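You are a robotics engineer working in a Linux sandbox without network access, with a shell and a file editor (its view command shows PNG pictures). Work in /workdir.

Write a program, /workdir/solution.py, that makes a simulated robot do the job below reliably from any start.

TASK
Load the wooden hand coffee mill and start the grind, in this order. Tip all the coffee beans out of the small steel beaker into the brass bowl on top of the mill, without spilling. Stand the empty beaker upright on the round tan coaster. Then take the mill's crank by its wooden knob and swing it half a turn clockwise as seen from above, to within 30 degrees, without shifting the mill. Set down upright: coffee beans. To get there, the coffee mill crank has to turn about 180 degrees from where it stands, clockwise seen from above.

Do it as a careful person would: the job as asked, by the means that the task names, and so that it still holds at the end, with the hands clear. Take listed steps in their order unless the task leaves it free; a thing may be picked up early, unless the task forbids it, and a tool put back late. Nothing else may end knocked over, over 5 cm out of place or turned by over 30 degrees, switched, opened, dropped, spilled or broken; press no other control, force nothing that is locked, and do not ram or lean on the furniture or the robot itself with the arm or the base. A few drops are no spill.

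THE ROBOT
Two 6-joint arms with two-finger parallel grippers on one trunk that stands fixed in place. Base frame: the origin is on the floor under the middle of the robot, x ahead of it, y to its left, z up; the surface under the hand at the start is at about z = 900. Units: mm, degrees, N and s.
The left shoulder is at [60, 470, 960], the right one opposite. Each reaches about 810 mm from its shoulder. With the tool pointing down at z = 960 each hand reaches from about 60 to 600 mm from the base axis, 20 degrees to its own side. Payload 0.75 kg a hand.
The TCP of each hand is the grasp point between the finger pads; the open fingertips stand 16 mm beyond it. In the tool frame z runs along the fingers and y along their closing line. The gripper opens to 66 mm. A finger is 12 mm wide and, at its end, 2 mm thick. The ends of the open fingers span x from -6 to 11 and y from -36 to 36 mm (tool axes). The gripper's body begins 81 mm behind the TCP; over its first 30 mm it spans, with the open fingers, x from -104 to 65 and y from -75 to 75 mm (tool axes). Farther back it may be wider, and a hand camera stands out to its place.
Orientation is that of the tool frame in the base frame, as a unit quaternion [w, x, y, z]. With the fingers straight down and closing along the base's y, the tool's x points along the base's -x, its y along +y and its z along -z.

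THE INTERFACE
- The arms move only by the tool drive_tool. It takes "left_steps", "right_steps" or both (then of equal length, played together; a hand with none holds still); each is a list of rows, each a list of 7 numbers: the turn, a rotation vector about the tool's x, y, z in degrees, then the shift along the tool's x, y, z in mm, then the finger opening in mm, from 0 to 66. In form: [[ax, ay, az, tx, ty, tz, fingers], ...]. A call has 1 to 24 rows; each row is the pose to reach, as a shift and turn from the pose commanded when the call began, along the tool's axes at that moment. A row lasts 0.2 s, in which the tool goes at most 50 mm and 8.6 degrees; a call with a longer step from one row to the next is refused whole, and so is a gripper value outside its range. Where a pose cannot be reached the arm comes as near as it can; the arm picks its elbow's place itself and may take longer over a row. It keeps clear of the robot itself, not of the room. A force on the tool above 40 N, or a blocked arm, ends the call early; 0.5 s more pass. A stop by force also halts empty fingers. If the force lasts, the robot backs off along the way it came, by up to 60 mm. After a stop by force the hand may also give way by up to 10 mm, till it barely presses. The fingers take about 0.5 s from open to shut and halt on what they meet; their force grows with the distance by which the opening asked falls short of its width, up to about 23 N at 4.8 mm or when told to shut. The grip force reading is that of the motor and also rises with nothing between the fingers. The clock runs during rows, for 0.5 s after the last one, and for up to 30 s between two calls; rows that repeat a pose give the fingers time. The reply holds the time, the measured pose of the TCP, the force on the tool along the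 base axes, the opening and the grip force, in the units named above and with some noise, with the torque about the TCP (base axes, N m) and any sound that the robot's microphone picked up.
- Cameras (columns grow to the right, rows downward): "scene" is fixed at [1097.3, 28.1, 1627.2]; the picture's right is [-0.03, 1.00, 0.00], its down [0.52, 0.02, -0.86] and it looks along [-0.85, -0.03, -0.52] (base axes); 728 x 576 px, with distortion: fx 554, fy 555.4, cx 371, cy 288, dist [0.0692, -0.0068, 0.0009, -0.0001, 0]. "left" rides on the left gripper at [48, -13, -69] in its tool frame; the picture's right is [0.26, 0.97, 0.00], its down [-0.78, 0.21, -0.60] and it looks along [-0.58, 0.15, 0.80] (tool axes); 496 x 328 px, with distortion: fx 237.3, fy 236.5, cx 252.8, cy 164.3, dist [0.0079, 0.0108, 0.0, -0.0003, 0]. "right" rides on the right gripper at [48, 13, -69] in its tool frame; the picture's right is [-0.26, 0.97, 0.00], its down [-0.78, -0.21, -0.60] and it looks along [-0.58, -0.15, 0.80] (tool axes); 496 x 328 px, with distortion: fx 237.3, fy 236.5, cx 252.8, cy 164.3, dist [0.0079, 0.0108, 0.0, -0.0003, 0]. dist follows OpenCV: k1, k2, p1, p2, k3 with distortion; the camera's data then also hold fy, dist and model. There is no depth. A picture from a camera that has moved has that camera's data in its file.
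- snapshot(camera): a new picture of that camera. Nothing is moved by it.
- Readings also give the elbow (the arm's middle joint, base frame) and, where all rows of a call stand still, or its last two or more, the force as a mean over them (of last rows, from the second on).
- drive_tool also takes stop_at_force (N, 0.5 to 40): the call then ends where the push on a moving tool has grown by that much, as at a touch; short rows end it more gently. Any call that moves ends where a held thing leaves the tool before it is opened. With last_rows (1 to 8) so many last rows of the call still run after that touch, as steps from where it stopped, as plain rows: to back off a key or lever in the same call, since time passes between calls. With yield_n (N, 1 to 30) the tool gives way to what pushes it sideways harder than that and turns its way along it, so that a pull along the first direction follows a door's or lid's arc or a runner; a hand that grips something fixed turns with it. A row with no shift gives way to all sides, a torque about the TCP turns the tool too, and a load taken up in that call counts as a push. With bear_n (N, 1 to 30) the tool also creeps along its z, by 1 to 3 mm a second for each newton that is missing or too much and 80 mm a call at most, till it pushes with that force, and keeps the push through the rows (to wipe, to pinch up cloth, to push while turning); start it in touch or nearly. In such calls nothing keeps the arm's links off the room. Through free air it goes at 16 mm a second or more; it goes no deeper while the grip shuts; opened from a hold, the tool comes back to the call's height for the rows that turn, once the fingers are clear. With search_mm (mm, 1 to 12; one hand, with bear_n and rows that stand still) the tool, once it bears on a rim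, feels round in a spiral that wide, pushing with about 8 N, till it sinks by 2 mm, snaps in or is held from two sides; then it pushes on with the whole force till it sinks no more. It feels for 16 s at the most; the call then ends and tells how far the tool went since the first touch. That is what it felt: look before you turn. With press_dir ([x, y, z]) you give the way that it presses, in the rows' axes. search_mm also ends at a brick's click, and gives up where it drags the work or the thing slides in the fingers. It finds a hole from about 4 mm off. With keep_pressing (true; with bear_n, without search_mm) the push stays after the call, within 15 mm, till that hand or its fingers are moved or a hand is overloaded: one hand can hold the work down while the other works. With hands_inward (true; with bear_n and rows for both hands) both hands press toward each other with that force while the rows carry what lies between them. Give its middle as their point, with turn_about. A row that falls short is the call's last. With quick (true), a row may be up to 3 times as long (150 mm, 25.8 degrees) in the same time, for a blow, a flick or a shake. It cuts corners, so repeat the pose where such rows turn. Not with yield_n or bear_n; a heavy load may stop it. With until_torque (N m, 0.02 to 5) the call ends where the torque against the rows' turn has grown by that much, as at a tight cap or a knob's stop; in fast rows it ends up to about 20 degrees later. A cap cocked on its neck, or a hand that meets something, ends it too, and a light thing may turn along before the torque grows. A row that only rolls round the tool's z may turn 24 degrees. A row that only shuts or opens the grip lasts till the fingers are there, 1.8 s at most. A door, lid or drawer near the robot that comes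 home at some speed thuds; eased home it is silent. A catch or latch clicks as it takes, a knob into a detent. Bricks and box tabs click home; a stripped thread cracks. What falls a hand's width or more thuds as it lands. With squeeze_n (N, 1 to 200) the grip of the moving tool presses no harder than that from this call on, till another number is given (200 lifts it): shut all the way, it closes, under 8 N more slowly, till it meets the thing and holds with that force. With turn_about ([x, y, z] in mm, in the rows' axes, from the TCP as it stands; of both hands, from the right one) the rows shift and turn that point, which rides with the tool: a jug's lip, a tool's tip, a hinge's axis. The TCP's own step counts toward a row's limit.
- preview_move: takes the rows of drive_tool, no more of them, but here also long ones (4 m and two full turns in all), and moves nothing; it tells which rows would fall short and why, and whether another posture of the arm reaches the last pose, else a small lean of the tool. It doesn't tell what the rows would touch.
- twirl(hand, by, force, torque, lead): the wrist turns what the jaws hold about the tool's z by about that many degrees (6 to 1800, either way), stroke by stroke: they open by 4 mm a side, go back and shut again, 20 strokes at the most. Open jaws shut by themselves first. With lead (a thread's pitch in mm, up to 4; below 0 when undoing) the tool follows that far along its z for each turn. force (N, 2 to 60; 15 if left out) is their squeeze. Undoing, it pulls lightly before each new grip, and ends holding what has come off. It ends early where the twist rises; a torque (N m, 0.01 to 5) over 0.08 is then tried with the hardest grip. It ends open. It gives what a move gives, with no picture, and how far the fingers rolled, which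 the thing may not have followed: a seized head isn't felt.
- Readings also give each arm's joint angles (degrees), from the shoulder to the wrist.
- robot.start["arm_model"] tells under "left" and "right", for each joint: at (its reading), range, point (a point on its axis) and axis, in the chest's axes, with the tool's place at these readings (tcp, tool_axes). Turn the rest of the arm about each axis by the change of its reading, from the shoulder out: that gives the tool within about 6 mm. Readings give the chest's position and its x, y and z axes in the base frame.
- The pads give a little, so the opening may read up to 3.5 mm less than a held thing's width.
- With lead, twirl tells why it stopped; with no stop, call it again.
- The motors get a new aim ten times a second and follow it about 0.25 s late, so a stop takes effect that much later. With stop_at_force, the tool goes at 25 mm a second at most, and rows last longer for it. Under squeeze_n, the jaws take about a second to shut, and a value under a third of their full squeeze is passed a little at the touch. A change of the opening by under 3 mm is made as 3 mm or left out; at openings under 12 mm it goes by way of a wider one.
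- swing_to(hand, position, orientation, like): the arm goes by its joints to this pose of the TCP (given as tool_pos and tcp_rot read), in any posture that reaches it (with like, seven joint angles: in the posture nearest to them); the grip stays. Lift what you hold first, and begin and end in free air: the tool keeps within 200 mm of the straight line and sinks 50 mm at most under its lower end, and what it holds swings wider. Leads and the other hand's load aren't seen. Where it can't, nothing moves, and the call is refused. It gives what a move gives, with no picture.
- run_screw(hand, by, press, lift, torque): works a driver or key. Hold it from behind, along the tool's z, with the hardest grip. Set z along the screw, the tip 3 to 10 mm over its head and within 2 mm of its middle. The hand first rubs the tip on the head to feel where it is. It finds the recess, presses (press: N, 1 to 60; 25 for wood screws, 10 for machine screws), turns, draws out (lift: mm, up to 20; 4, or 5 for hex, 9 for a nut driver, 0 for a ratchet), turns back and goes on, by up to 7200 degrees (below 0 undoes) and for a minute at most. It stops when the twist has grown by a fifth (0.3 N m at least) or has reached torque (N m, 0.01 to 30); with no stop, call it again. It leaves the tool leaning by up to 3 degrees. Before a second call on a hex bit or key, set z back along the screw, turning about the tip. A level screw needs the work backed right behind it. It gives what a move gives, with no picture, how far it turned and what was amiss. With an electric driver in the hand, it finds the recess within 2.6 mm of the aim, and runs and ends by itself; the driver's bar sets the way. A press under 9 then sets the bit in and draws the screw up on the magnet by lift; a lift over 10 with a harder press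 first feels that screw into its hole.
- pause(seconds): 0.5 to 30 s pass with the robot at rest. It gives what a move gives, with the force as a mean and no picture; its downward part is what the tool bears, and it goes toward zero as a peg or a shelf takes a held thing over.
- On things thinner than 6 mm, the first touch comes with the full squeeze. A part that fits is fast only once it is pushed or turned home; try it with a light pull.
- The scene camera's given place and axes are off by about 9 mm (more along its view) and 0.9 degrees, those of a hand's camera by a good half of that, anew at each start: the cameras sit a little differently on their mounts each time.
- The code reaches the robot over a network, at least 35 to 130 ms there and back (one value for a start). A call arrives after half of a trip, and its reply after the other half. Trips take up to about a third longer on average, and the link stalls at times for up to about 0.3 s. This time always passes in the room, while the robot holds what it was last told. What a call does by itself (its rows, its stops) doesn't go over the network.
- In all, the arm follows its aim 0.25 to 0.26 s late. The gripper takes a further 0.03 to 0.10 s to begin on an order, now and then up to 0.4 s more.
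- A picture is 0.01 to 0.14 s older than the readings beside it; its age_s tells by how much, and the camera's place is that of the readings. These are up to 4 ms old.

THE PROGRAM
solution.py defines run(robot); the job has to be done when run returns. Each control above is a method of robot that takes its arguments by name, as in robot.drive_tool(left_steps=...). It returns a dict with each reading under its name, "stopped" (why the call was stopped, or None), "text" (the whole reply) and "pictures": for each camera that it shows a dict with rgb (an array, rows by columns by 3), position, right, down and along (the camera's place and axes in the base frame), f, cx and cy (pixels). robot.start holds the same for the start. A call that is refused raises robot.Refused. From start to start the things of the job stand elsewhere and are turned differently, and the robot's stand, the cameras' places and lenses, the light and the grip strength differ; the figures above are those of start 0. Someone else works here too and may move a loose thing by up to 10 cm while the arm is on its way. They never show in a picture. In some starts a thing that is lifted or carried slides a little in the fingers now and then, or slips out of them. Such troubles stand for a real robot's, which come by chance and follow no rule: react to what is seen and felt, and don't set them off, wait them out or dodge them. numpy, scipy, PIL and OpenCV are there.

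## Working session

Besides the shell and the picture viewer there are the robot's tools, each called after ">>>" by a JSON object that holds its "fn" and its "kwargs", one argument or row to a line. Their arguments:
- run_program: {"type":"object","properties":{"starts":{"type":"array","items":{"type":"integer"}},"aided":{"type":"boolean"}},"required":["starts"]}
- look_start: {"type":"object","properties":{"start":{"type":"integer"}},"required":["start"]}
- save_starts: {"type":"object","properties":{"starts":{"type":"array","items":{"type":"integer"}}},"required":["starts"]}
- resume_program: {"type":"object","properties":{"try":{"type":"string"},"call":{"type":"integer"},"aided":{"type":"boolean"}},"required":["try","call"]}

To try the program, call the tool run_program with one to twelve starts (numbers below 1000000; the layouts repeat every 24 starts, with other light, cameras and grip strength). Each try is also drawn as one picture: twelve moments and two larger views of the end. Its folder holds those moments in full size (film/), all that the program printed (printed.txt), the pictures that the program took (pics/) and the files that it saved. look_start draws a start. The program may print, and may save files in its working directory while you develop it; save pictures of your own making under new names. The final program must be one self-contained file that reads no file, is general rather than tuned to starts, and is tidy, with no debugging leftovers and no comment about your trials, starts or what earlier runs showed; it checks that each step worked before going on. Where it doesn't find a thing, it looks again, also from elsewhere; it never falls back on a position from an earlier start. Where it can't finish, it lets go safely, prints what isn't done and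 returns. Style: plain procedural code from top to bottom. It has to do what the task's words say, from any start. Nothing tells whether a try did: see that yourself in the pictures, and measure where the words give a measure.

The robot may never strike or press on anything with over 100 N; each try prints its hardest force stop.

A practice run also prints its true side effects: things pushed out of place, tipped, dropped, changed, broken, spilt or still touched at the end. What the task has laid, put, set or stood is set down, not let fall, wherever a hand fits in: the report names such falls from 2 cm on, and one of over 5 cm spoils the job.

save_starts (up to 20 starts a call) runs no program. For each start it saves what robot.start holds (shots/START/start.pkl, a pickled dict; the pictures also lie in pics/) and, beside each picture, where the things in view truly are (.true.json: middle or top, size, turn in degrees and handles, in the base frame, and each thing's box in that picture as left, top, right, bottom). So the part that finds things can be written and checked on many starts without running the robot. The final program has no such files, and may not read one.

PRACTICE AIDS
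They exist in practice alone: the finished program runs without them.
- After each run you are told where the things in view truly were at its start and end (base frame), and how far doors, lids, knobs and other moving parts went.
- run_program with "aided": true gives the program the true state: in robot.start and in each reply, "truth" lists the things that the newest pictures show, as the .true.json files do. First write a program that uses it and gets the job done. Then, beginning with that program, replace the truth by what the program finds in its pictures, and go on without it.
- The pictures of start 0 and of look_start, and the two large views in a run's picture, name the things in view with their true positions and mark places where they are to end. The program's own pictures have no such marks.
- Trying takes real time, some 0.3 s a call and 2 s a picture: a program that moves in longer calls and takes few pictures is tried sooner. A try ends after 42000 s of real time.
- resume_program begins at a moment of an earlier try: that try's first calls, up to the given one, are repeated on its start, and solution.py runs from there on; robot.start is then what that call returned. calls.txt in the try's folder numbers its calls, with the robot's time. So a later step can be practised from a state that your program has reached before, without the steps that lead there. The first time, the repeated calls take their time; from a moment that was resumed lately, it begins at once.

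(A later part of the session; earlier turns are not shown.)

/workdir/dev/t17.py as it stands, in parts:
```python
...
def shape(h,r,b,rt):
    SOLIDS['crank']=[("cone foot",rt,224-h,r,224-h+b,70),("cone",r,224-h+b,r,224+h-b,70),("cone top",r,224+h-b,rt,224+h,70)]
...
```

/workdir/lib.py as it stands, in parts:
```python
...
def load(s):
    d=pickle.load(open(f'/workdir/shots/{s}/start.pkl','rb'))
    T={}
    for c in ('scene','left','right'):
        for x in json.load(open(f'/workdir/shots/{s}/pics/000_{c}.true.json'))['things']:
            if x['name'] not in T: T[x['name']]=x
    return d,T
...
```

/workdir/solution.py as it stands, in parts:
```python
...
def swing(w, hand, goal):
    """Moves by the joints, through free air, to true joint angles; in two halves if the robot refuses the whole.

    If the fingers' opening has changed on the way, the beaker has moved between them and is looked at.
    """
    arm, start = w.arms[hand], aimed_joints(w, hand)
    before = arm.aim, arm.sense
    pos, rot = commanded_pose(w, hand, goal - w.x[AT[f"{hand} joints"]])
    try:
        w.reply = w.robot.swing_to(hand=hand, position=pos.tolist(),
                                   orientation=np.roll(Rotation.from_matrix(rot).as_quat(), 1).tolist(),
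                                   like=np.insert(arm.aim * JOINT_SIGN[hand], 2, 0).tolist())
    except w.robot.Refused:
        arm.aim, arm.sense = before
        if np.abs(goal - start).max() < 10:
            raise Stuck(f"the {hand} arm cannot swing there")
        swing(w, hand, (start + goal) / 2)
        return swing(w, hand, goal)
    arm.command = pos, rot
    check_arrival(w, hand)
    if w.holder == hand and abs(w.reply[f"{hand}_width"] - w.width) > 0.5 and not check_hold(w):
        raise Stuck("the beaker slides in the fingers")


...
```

>>> {"fn": "run_program", "kwargs": {
  "starts": [136,137,138,139,140,141,142,143,144,145,146,147]
}}

```text
start 136: the program ran to its end; ended at 270 s after 163 calls; force stops 0; side effects: none; picture: runs/042_start136/film.png
truly, at the start (base frame, mm): coffee bean cup middle [341.0, -185.0, 943.0], turned 50.0 degrees; coffee mill middle [482.0, -18.0, 992.0], turned 88.0 degrees; coaster middle [321.0, 89.0, 903.0], turned 26.0 degrees; coffee mill crank middle [519.0, 22.0, 1113.0], turned to 40.0 degrees (shut 0.0, open 360.0); egg cup middle [330.0, -580.0, 924.0], turned 90.0 degrees; kitchen scale tare button middle [569.0, 395.0, 919.0], slid to -0.0 (shut 0.0, open 2.0); water jug middle [581.0, -342.0, 975.0], turned -100.0 degrees; wooden spoon middle [560.0, -590.0, 908.0], turned -87.0 degrees; kitchen scale middle [655.0, 450.0, 909.0], turned -90.0 degrees
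truly, at the end (base frame, mm): coffee bean cup middle [320.0, 92.0, 950.0], turned 91.0 degrees; coffee mill middle [482.0, -18.0, 992.0], turned 88.0 degrees; coaster middle [321.0, 89.0, 904.0], turned 26.0 degrees; coffee mill crank middle [450.0, -62.0, 1114.0], turned to 213.5 degrees (shut 0.0, open 360.0); egg cup middle [330.0, -580.0, 924.0], turned 90.0 degrees; kitchen scale tare button middle [569.0, 395.0, 919.0], slid to -0.0 (shut 0.0, open 2.0); water jug middle [581.0, -342.0, 975.0], turned -100.0 degrees; wooden spoon middle [560.0, -590.0, 908.0], turned -87.0 degrees; kitchen scale middle [655.0, 450.0, 909.0], turned -90.0 degrees
truly, parts that move: coffee mill crank turns from 0 (shut) to 360 (open) degrees: 40 at the start, 40 to 213.5 on the way, 213.5 at the end; kitchen scale tare button slides from 0 (shut) to 2 (open) mm: -0 at the start, -0 to -0 on the way, -0 at the end; soda maker button slides from 0 (shut) to 12 (open) mm: -0 at the start, -0 to -0 on the way, -0 at the end
Done: the beaker is emptied into the mill and stands on the coaster, and the crank is turned.

start 137: the program ran to its end; ended at 291 s after 181 calls; force stops 0; side effects: none; picture: runs/042_start137/film.png
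truly, at the start (base frame, mm): coffee bean cup middle [317.0, -283.0, 943.0], turned -55.0 degrees; coffee mill middle [458.0, -82.0, 992.0], turned 66.0 degrees; coaster middle [498.0, 102.0, 903.0], turned -86.0 degrees; coffee mill crank middle [507.0, -58.0, 1113.0], turned to 40.0 degrees (shut 0.0, open 360.0); egg cup middle [330.0, -616.0, 924.0], turned 90.0 degrees; water jug middle [581.0, -392.0, 975.0], turned -100.0 degrees; kitchen scale tare button middle [569.0, 345.0, 919.0], slid to -0.0 (shut 0.0, open 2.0); wooden spoon middle [560.0, -640.0, 908.0], turned -87.0 degrees; kitchen scale middle [655.0, 400.0, 909.0], turned -90.0 degrees
truly, at the end (base frame, mm): coffee bean cup middle [500.0, 104.0, 950.0], turned -11.0 degrees; coffee mill middle [458.0, -82.0, 992.0], turned 66.0 degrees; coaster middle [498.0, 102.0, 904.0], turned -86.0 degrees; coffee mill crank middle [412.0, -111.0, 1114.0], turned to 214.6 degrees (shut 0.0, open 360.0); egg cup middle [330.0, -616.0, 924.0], turned 90.0 degrees; water jug middle [581.0, -392.0, 975.0], turned -100.0 degrees; wooden spoon middle [560.0, -640.0, 908.0], turned -87.0 degrees; kitchen scale middle [655.0, 400.0, 909.0], turned -90.0 degrees
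truly, parts that move: coffee mill crank turns from 0 (shut) to 360 (open) degrees: 40 at the start, 40 to 214.6 on the way, 214.6 at the end; kitchen scale tare button slides from 0 (shut) to 2 (open) mm: -0 at the start, -0 to -0 on the way, -0 at the end; soda maker button slides from 0 (shut) to 12 (open) mm: -0 at the start, -0 to -0 on the way, -0 at the end
Done: the beaker is emptied into the mill and stands on the coaster, and the crank is turned.

start 138: the program ran to its end; ended at 372 s after 236 calls; force stops 0; side effects: none; picture: runs/042_start138/film.png
truly, at the start (base frame, mm): coffee bean cup middle [317.0, -223.0, 943.0], turned -103.0 degrees; coffee mill middle [498.0, 33.0, 992.0], turned 87.0 degrees; coaster middle [416.0, 217.0, 903.0], turned 170.0 degrees; coffee mill crank middle [535.0, 73.0, 1113.0], turned to 40.0 degrees (shut 0.0, open 360.0); egg cup middle [330.0, -493.0, 924.0], turned 90.0 degrees; kitchen scale tare button middle [569.0, 395.0, 919.0], slid to -0.0 (shut 0.0, open 2.0); water jug middle [581.0, -342.0, 975.0], turned -100.0 degrees; wooden spoon middle [560.0, -590.0, 908.0], turned -87.0 degrees; kitchen scale middle [655.0, 450.0, 909.0], turned -90.0 degrees
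truly, at the end (base frame, mm): coffee bean cup middle [416.0, 216.0, 950.0], turned -50.0 degrees; coffee mill middle [498.0, 33.0, 992.0], turned 87.0 degrees; coaster middle [416.0, 217.0, 904.0], turned 170.0 degrees; coffee mill crank middle [460.0, -7.0, 1113.0], turned to 220.2 degrees (shut 0.0, open 360.0); egg cup middle [330.0, -493.0, 924.0], turned 90.0 degrees; water jug middle [581.0, -342.0, 975.0], turned -100.0 degrees; kitchen scale tare button middle [569.0, 395.0, 919.0], slid to -0.0 (shut 0.0, open 2.0); wooden spoon middle [560.0, -590.0, 908.0], turned -87.0 degrees; kitchen scale middle [655.0, 450.0, 909.0], turned -90.0 degrees
truly, parts that move: coffee mill crank turns from 0 (shut) to 360 (open) degrees: 40 at the start, 40 to 220.2 on the way, 220.2 at the end; kitchen scale tare button slides from 0 (shut) to 2 (open) mm: -0 at the start, -0 to -0 on the way, -0 at the end; soda maker button slides from 0 (shut) to 12 (open) mm: -0 at the start, -0 to -0 on the way, -0 at the end; pasta thickness dial turns from 0 (shut) to 180 (open) degrees: 0 at the start, 0 to 0 on the way, 0 at the end
Done: the beaker is emptied into the mill and stands on the coaster, and the crank is turned.

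start 139: the program ran to its end; ended at 310 s after 191 calls; force stops 0; side effects: none; picture: runs/042_start139/film.png
truly, at the start (base frame, mm): coffee bean cup middle [369.0, -223.0, 943.0], turned -54.0 degrees; coffee mill middle [498.0, 112.0, 992.0], turned 81.0 degrees; coaster middle [331.0, 205.0, 903.0], turned -19.0 degrees; coffee mill crank middle [539.0, 148.0, 1113.0], turned to 40.0 degrees (shut 0.0, open 360.0); egg cup middle [330.0, -499.0, 924.0], turned 90.0 degrees; water jug middle [581.0, -342.0, 975.0], turned -100.0 degrees; kitchen scale tare button middle [569.0, 395.0, 919.0], slid to -0.0 (shut 0.0, open 2.0); wooden spoon middle [560.0, -590.0, 908.0], turned -87.0 degrees; kitchen scale middle [655.0, 450.0, 909.0], turned -90.0 degrees
truly, at the end (base frame, mm): coffee bean cup middle [331.0, 205.0, 950.0], turned 96.0 degrees; coffee mill middle [498.0, 112.0, 992.0], turned 81.0 degrees; coaster middle [331.0, 205.0, 904.0], turned -19.0 degrees; coffee mill crank middle [457.0, 76.0, 1114.0], turned to 220.1 degrees (shut 0.0, open 360.0); egg cup middle [330.0, -499.0, 924.0], turned 90.0 degrees; kitchen scale tare button middle [569.0, 395.0, 919.0], slid to -0.0 (shut 0.0, open 2.0); water jug middle [581.0, -342.0, 975.0], turned -100.0 degrees; wooden spoon middle [560.0, -590.0, 908.0], turned -87.0 degrees; kitchen scale middle [655.0, 450.0, 909.0], turned -90.0 degrees
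truly, parts that move: coffee mill crank turns from 0 (shut) to 360 (open) degrees: 40 at the start, 40 to 220.1 on the way, 220.1 at the end; kitchen scale tare button slides from 0 (shut) to 2 (open) mm: -0 at the start, -0 to -0 on the way, -0 at the end; soda maker button slides from 0 (shut) to 12 (open) mm: -0 at the start, -0 to -0 on the way, -0 at the end
Done: the beaker is emptied into the mill and stands on the coaster, and the crank is turned.

start 140: the program ran to its end; ended at 352 s after 203 calls; force stops 0; side effects: none; picture: runs/042_start140/film.png
truly, at the start (base frame, mm): coffee bean cup middle [490.0, -185.0, 943.0], turned -32.0 degrees; coffee mill middle [555.0, -50.0, 992.0], turned 90.0 degrees; coaster middle [420.0, 74.0, 903.0], turned -178.0 degrees; coffee mill crank middle [590.0, -8.0, 1113.0], turned to 40.0 degrees (shut 0.0, open 360.0); egg cup middle [415.0, -600.0, 924.0], turned 90.0 degrees; water jug middle [631.0, -492.0, 975.0], turned -100.0 degrees
truly, at the end (base frame, mm): coffee bean cup middle [420.0, 77.0, 950.0], turned -58.0 degrees; coffee mill middle [555.0, -50.0, 992.0], turned 90.0 degrees; coaster middle [420.0, 74.0, 904.0], turned -178.0 degrees; coffee mill crank middle [522.0, -94.0, 1114.0], turned to 217.0 degrees (shut 0.0, open 360.0); egg cup middle [415.0, -600.0, 924.0], turned 90.0 degrees; water jug middle [631.0, -492.0, 975.0], turned -100.0 degrees
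truly, parts that move: coffee mill crank turns from 0 (shut) to 360 (open) degrees: 40 at the start, 39.9 to 217 on the way, 217 at the end; kitchen scale tare button slides from 0 (shut) to 2 (open) mm: -0 at the start, -0 to -0 on the way, -0 at the end; soda maker button slides from 0 (shut) to 12 (open) mm: -0 at the start, -0 to -0 on the way, -0 at the end
Done: the beaker is emptied into the mill and stands on the coaster, and the crank is turned.

start 141: the program ran to its end; ended at 248 s after 154 calls; force stops 0; side effects: none; picture: runs/042_start141/film.png
truly, at the start (base frame, mm): coffee bean cup middle [423.0, -270.0, 943.0], turned 96.0 degrees; coffee mill middle [469.0, -118.0, 992.0], turned 105.0 degrees; coaster middle [507.0, 72.0, 903.0], turned 134.0 degrees; coffee mill crank middle [492.0, -69.0, 1113.0], turned to 40.0 degrees (shut 0.0, open 360.0); egg cup middle [330.0, -696.0, 924.0], turned 90.0 degrees; water jug middle [581.0, -442.0, 975.0], turned -100.0 degrees; kitchen scale tare button middle [569.0, 295.0, 919.0], slid to -0.0 (shut 0.0, open 2.0); wooden spoon middle [560.0, -690.0, 908.0], turned -87.0 degrees; kitchen scale middle [655.0, 350.0, 909.0], turned -90.0 degrees
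truly, at the end (base frame, mm): coffee bean cup middle [508.0, 73.0, 950.0], turned 62.0 degrees; coffee mill middle [469.0, -118.0, 992.0], turned 105.0 degrees; coaster middle [507.0, 72.0, 904.0], turned 134.0 degrees; coffee mill crank middle [450.0, -169.0, 1114.0], turned to 215.4 degrees (shut 0.0, open 360.0); egg cup middle [330.0, -696.0, 924.0], turned 90.0 degrees; water jug middle [581.0, -442.0, 975.0], turned -100.0 degrees; kitchen scale tare button middle [569.0, 295.0, 919.0], slid to -0.0 (shut 0.0, open 2.0); wooden spoon middle [560.0, -690.0, 908.0], turned -87.0 degrees; kitchen scale middle [655.0, 350.0, 909.0], turned -90.0 degrees; coffee grounds box middle [485.0, -114.0, 940.0], turned 105.0 degrees
truly, parts that move: coffee mill crank turns from 0 (shut) to 360 (open) degrees: 40 at the start, 40 to 215.4 on the way, 215.4 at the end; kitchen scale tare button slides from 0 (shut) to 2 (open) mm: -0 at the start, -0 to -0 on the way, -0 at the end; soda maker button slides from 0 (shut) to 12 (open) mm: -0 at the start, -0 to -0 on the way, -0 at the end
Done: the beaker is emptied into the mill and stands on the coaster, and the crank is turned.

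start 142: the program ran to its end; ended at 249 s after 151 calls; force stops 0; side effects: none; picture: runs/042_start142/film.png
truly, at the start (base frame, mm): coffee bean cup middle [284.0, -250.0, 943.0], turned 128.0 degrees; coffee mill middle [458.0, -71.0, 992.0], turned 119.0 degrees; coaster middle [321.0, 108.0, 903.0], turned 80.0 degrees; coffee mill crank middle [469.0, -18.0, 1113.0], turned to 40.0 degrees (shut 0.0, open 360.0); egg cup middle [330.0, -650.0, 924.0], turned 90.0 degrees; water jug middle [581.0, -392.0, 975.0], turned -100.0 degrees; kitchen scale tare button middle [569.0, 345.0, 919.0], slid to -0.0 (shut 0.0, open 2.0); wooden spoon middle [560.0, -640.0, 908.0], turned -87.0 degrees; kitchen scale middle [655.0, 400.0, 909.0], turned -90.0 degrees
truly, at the end (base frame, mm): coffee bean cup middle [317.0, 112.0, 950.0], turned 171.0 degrees; coffee mill middle [458.0, -71.0, 992.0], turned 118.0 degrees; coaster middle [321.0, 108.0, 904.0], turned 80.0 degrees; coffee mill crank middle [450.0, -125.0, 1114.0], turned to 216.6 degrees (shut 0.0, open 360.0); egg cup middle [330.0, -650.0, 924.0], turned 90.0 degrees; water jug middle [581.0, -392.0, 975.0], turned -100.0 degrees; kitchen scale tare button middle [569.0, 345.0, 919.0], slid to -0.0 (shut 0.0, open 2.0); wooden spoon middle [560.0, -640.0, 908.0], turned -87.0 degrees; kitchen scale middle [655.0, 400.0, 909.0], turned -90.0 degrees
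truly, parts that move: coffee mill crank turns from 0 (shut) to 360 (open) degrees: 40 at the start, 40 to 216.6 on the way, 216.6 at the end; kitchen scale tare button slides from 0 (shut) to 2 (open) mm: -0 at the start, -0 to -0 on the way, -0 at the end
Done: the beaker is emptied into the mill and stands on the coaster, and the crank is turned.

start 143: the program ran to its end; ended at 324 s after 201 calls; force stops 0; side effects: none; picture: runs/042_start143/film.png
truly, at the start (base frame, mm): coffee bean cup middle [312.0, -156.0, 943.0], turned 86.0 degrees; coffee mill middle [476.0, -47.0, 992.0], turned 72.0 degrees; coaster middle [425.0, 206.0, 903.0], turned 33.0 degrees; coffee mill crank middle [522.0, -18.0, 1113.0], turned to 40.0 degrees (shut 0.0, open 360.0); egg cup middle [278.0, -500.0, 924.0], turned 90.0 degrees; water jug middle [581.0, -392.0, 975.0], turned -100.0 degrees; kitchen scale tare button middle [569.0, 345.0, 919.0], slid to -0.0 (shut 0.0, open 2.0); wooden spoon middle [560.0, -640.0, 908.0], turned -87.0 degrees; kitchen scale middle [655.0, 400.0, 909.0], turned -90.0 degrees
truly, at the end (base frame, mm): coffee bean cup middle [426.0, 207.0, 950.0], turned 141.0 degrees; coffee mill middle [476.0, -47.0, 992.0], turned 72.0 degrees; coaster middle [425.0, 206.0, 904.0], turned 33.0 degrees; coffee mill crank middle [432.0, -79.0, 1114.0], turned to 215.5 degrees (shut 0.0, open 360.0); egg cup middle [278.0, -500.0, 924.0], turned 90.0 degrees; water jug middle [581.0, -392.0, 975.0], turned -100.0 degrees; kitchen scale tare button middle [569.0, 345.0, 919.0], slid to -0.0 (shut 0.0, open 2.0); wooden spoon middle [560.0, -640.0, 908.0], turned -87.0 degrees; kitchen scale middle [655.0, 400.0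, 909.0], turned -90.0 degrees
truly, parts that move: coffee mill crank turns from 0 (shut) to 360 (open) degrees: 40 at the start, 40 to 215.5 on the way, 215.5 at the end; kitchen scale tare button slides from 0 (shut) to 2 (open) mm: -0 at the start, -0 to -0 on the way, -0 at the end; soda maker button slides from 0 (shut) to 12 (open) mm: -0 at the start, -0 to -0 on the way, -0 at the end
Done: the beaker is emptied into the mill and stands on the coaster, and the crank is turned.

start 144: the program ran to its end; ended at 272 s after 162 calls; force stops 0; side effects: none; picture: runs/042_start144/film.png
truly, at the start (base frame, mm): coffee bean cup middle [333.0, -164.0, 943.0], turned 158.0 degrees; coffee mill middle [470.0, -63.0, 992.0], turned 90.0 degrees; coaster middle [398.0, 158.0, 903.0], turned -1.0 degrees; coffee mill crank middle [505.0, -21.0, 1113.0], turned to 40.0 degrees (shut 0.0, open 360.0); egg cup middle [330.0, -613.0, 924.0], turned 90.0 degrees; water jug middle [581.0, -392.0, 975.0], turned -100.0 degrees; kitchen scale tare button middle [569.0, 345.0, 919.0], slid to -0.0 (shut 0.0, open 2.0); wooden spoon middle [560.0, -640.0, 908.0], turned -87.0 degrees; kitchen scale middle [655.0, 400.0, 909.0], turned -90.0 degrees
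truly, at the end (base frame, mm): coffee bean cup middle [397.0, 161.0, 950.0], turned -133.0 degrees; coffee mill middle [470.0, -63.0, 992.0], turned 90.0 degrees; coaster middle [398.0, 158.0, 904.0], turned -1.0 degrees; coffee mill crank middle [438.0, -107.0, 1114.0], turned to 216.2 degrees (shut 0.0, open 360.0); egg cup middle [330.0, -613.0, 924.0], turned 90.0 degrees; water jug middle [581.0, -392.0, 975.0], turned -100.0 degrees; kitchen scale tare button middle [569.0, 345.0, 919.0], slid to -0.0 (shut 0.0, open 2.0); wooden spoon middle [560.0, -640.0, 908.0], turned -87.0 degrees; kitchen scale middle [655.0, 400.0, 909.0], turned -90.0 degrees
truly, parts that move: coffee mill crank turns from 0 (shut) to 360 (open) degrees: 40 at the start, 40 to 216.2 on the way, 216.2 at the end; kitchen scale tare button slides from 0 (shut) to 2 (open) mm: -0 at the start, -0 to -0 on the way, -0 at the end; soda maker button slides from 0 (shut) to 12 (open) mm: -0 at the start, -0 to -0 on the way, -0 at the end
Done: the beaker is emptied into the mill and stands on the coaster, and the crank is turned.

start 145: the program ran to its end; ended at 349 s after 226 calls; force stops 0; side effects: none; picture: runs/042_start145/film.png
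truly, at the start (base frame, mm): coffee bean cup middle [522.0, -192.0, 943.0], turned 81.0 degrees; coffee mill middle [480.0, -33.0, 992.0], turned 119.0 degrees; coaster middle [332.0, 288.0, 903.0], turned 89.0 degrees; coffee mill crank middle [490.0, 21.0, 1113.0], turned to 40.0 degrees (shut 0.0, open 360.0); egg cup middle [358.0, -550.0, 924.0], turned 90.0 degrees; water jug middle [581.0, -442.0, 975.0], turned -100.0 degrees; kitchen scale tare button middle [569.0, 295.0, 919.0], slid to -0.0 (shut 0.0, open 2.0); wooden spoon middle [560.0, -690.0, 908.0], turned -87.0 degrees; kitchen scale middle [655.0, 350.0, 909.0], turned -90.0 degrees
truly, at the end (base frame, mm): coffee bean cup middle [333.0, 288.0, 950.0], turned -7.0 degrees; coffee mill middle [480.0, -33.0, 992.0], turned 119.0 degrees; coaster middle [332.0, 288.0, 904.0], turned 88.0 degrees; coffee mill crank middle [476.0, -87.0, 1114.0], turned to 213.2 degrees (shut 0.0, open 360.0); egg cup middle [358.0, -550.0, 924.0], turned 90.0 degrees; water jug middle [581.0, -442.0, 975.0], turned -100.0 degrees; kitchen scale tare button middle [569.0, 295.0, 919.0], slid to -0.0 (shut 0.0, open 2.0); wooden spoon middle [560.0, -690.0, 908.0], turned -87.0 degrees
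truly, parts that move: coffee mill crank turns from 0 (shut) to 360 (open) degrees: 40 at the start, 40 to 213.2 on the way, 213.2 at the end; kitchen scale tare button slides from 0 (shut) to 2 (open) mm: -0 at the start, -0 to -0 on the way, -0 at the end; soda maker button slides from 0 (shut) to 12 (open) mm: -0 at the start, -0 to -0 on the way, -0 at the end
Done: the beaker is emptied into the mill and stands on the coaster, and the crank is turned.

start 146: the program ran to its end; ended at 245 s after 153 calls; force stops 0; side effects: none; picture: runs/042_start146/film.png
truly, at the start (base frame, mm): coffee bean cup middle [400.0, -291.0, 943.0], turned 157.0 degrees; coffee mill middle [466.0, -110.0, 992.0], turned 63.0 degrees; coaster middle [418.0, 123.0, 903.0], turned 155.0 degrees; coffee mill crank middle [516.0, -89.0, 1113.0], turned to 40.0 degrees (shut 0.0, open 360.0); egg cup middle [330.0, -596.0, 924.0], turned 90.0 degrees; water jug middle [581.0, -392.0, 975.0], turned -100.0 degrees; wooden spoon middle [560.0, -640.0, 908.0], turned -87.0 degrees; kitchen scale middle [655.0, 400.0, 909.0], turned -90.0 degrees
truly, at the end (base frame, mm): coffee bean cup middle [418.0, 126.0, 950.0], turned -146.0 degrees; coffee mill middle [466.0, -110.0, 992.0], turned 63.0 degrees; coaster middle [418.0, 123.0, 904.0], turned 155.0 degrees; coffee mill crank middle [417.0, -135.0, 1114.0], turned to 215.7 degrees (shut 0.0, open 360.0); egg cup middle [330.0, -596.0, 924.0], turned 90.0 degrees; water jug middle [581.0, -392.0, 975.0], turned -100.0 degrees; kitchen scale tare button middle [569.0, 345.0, 919.0], slid to -0.0 (shut 0.0, open 2.0); wooden spoon middle [560.0, -640.0, 908.0], turned -87.0 degrees; kitchen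 scale middle [655.0, 400.0, 909.0], turned -90.0 degrees
truly, parts that move: coffee mill crank turns from 0 (shut) to 360 (open) degrees: 40 at the start, 40 to 215.7 on the way, 215.7 at the end; kitchen scale tare button slides from 0 (shut) to 2 (open) mm: -0 at the start, -0 to -0 on the way, -0 at the end; soda maker button slides from 0 (shut) to 12 (open) mm: -0 at the start, -0 to -0 on the way, -0 at the end
Done: the beaker is emptied into the mill and stands on the coaster, and the crank is turned.

start 147: the program ran to its end; ended at 284 s after 171 calls; force stops 0; side effects: none; picture: runs/042_start147/film.png
truly, at the start (base frame, mm): coffee bean cup middle [375.0, -201.0, 943.0], turned -18.0 degrees; coffee mill middle [495.0, -28.0, 992.0], turned 71.0 degrees; coaster middle [306.0, 115.0, 903.0], turned -41.0 degrees; coffee mill crank middle [542.0, 0.0, 1113.0], turned to 40.0 degrees (shut 0.0, open 360.0); egg cup middle [389.0, -600.0, 924.0], turned 90.0 degrees; water jug middle [581.0, -492.0, 975.0], turned -100.0 degrees; kitchen scale tare button middle [569.0, 245.0, 919.0], slid to -0.0 (shut 0.0, open 2.0)
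truly, at the end (base frame, mm): coffee bean cup middle [305.0, 119.0, 950.0], turned 33.0 degrees; coffee mill middle [495.0, -28.0, 992.0], turned 71.0 degrees; coaster middle [306.0, 115.0, 904.0], turned -41.0 degrees; coffee mill crank middle [451.0, -61.0, 1114.0], turned to 213.5 degrees (shut 0.0, open 360.0); egg cup middle [389.0, -600.0, 924.0], turned 90.0 degrees; water jug middle [581.0, -492.0, 975.0], turned -100.0 degrees; kitchen scale tare button middle [569.0, 245.0, 919.0], slid to -0.0 (shut 0.0, open 2.0)
truly, parts that move: coffee mill crank turns from 0 (shut) to 360 (open) degrees: 40 at the start, 40 to 213.5 on the way, 213.5 at the end; kitchen scale tare button slides from 0 (shut) to 2 (open) mm: -0 at the start, -0 to -0 on the way, -0 at the end; soda maker button slides from 0 (shut) to 12 (open) mm: -0 at the start, -0 to -0 on the way, -0 at the end
Done: the beaker is emptied into the mill and stands on the coaster, and the crank is turned.
```

```bash
cd /workdir && cat > dev/ends.py <<'EOF'
import glob,json,sys,numpy as np,cv2
cup={136:(320,92),137:(500,104),138:(416,216),139:(331,205),140:(420,77),141:(508,73),142:(317,112),143:(426,207),144:(397,161),145:(333,288),146:(418,126),147:(305,119)}
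mill={136:(482,-18),137:(458,-82),138:(498,33),139:(498,112),140:(555,-50),141:(469,-118),142:(458,-71),143:(476,-47),144:(470,-63),145:(480,-33),146:(466,-110),147:(495,-28)}
def crop(f,p,mm):
    c=json.load(open(f[:-3]+'json')); d=np.array(p,float)-c['position']; z=d@c['along']
    if z<60: return None
    u,v=c['cx']+c['f']*(d@c['right'])/z,c['cy']+c['f']*(d@c['down'])/z; r=c['f']*mm/z
    im=cv2.imread(f)
    if not(r*.6<u<im.shape[1]-r*.6 and r*.6<v<im.shape[0]-r*.6): return None
    return -d[2]/np.linalg.norm(d),cv2.resize(cv2.getRectSubPix(im,(int(2*r),int(2*r)),(u,v)),(230,230),interpolation=cv2.INTER_CUBIC)
A=[];B=[]
for s in cup:
    fs=[f for f in sorted(glob.glob(f'runs/042_start{s}/pics/*.png')) if 'scene' not in f]
    a=next(c for f in fs[::-1] if (c:=crop(f,(*cup[s],970),62)))[1]
    b=max((c for f in fs[-10:] if (c:=crop(f,(*mill[s],1045),72))),key=lambda c:c[0])[1]
    for im in(a,b): cv2.putText(im,str(s),(4,18),0,.6,(0,0,255),2)
    A.append(a);B.append(b)
cv2.imwrite('/tmp/ends.png',np.vstack([np.hstack(x) for x in(A[:6],B[:6],A[6:],B[6:])]))
EOF
python dev/ends.py; cmp solution.py runs/042_start147/solution.py && echo same; grep -n "open(\|pickle\|truth\|import " solution.py
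```

```text
same
7:from contextlib import suppress
8:from types import SimpleNamespace
10:import cv2
11:import numpy as np
12:from scipy.spatial.distance import cdist
13:from scipy.spatial.transform import Rotation
```

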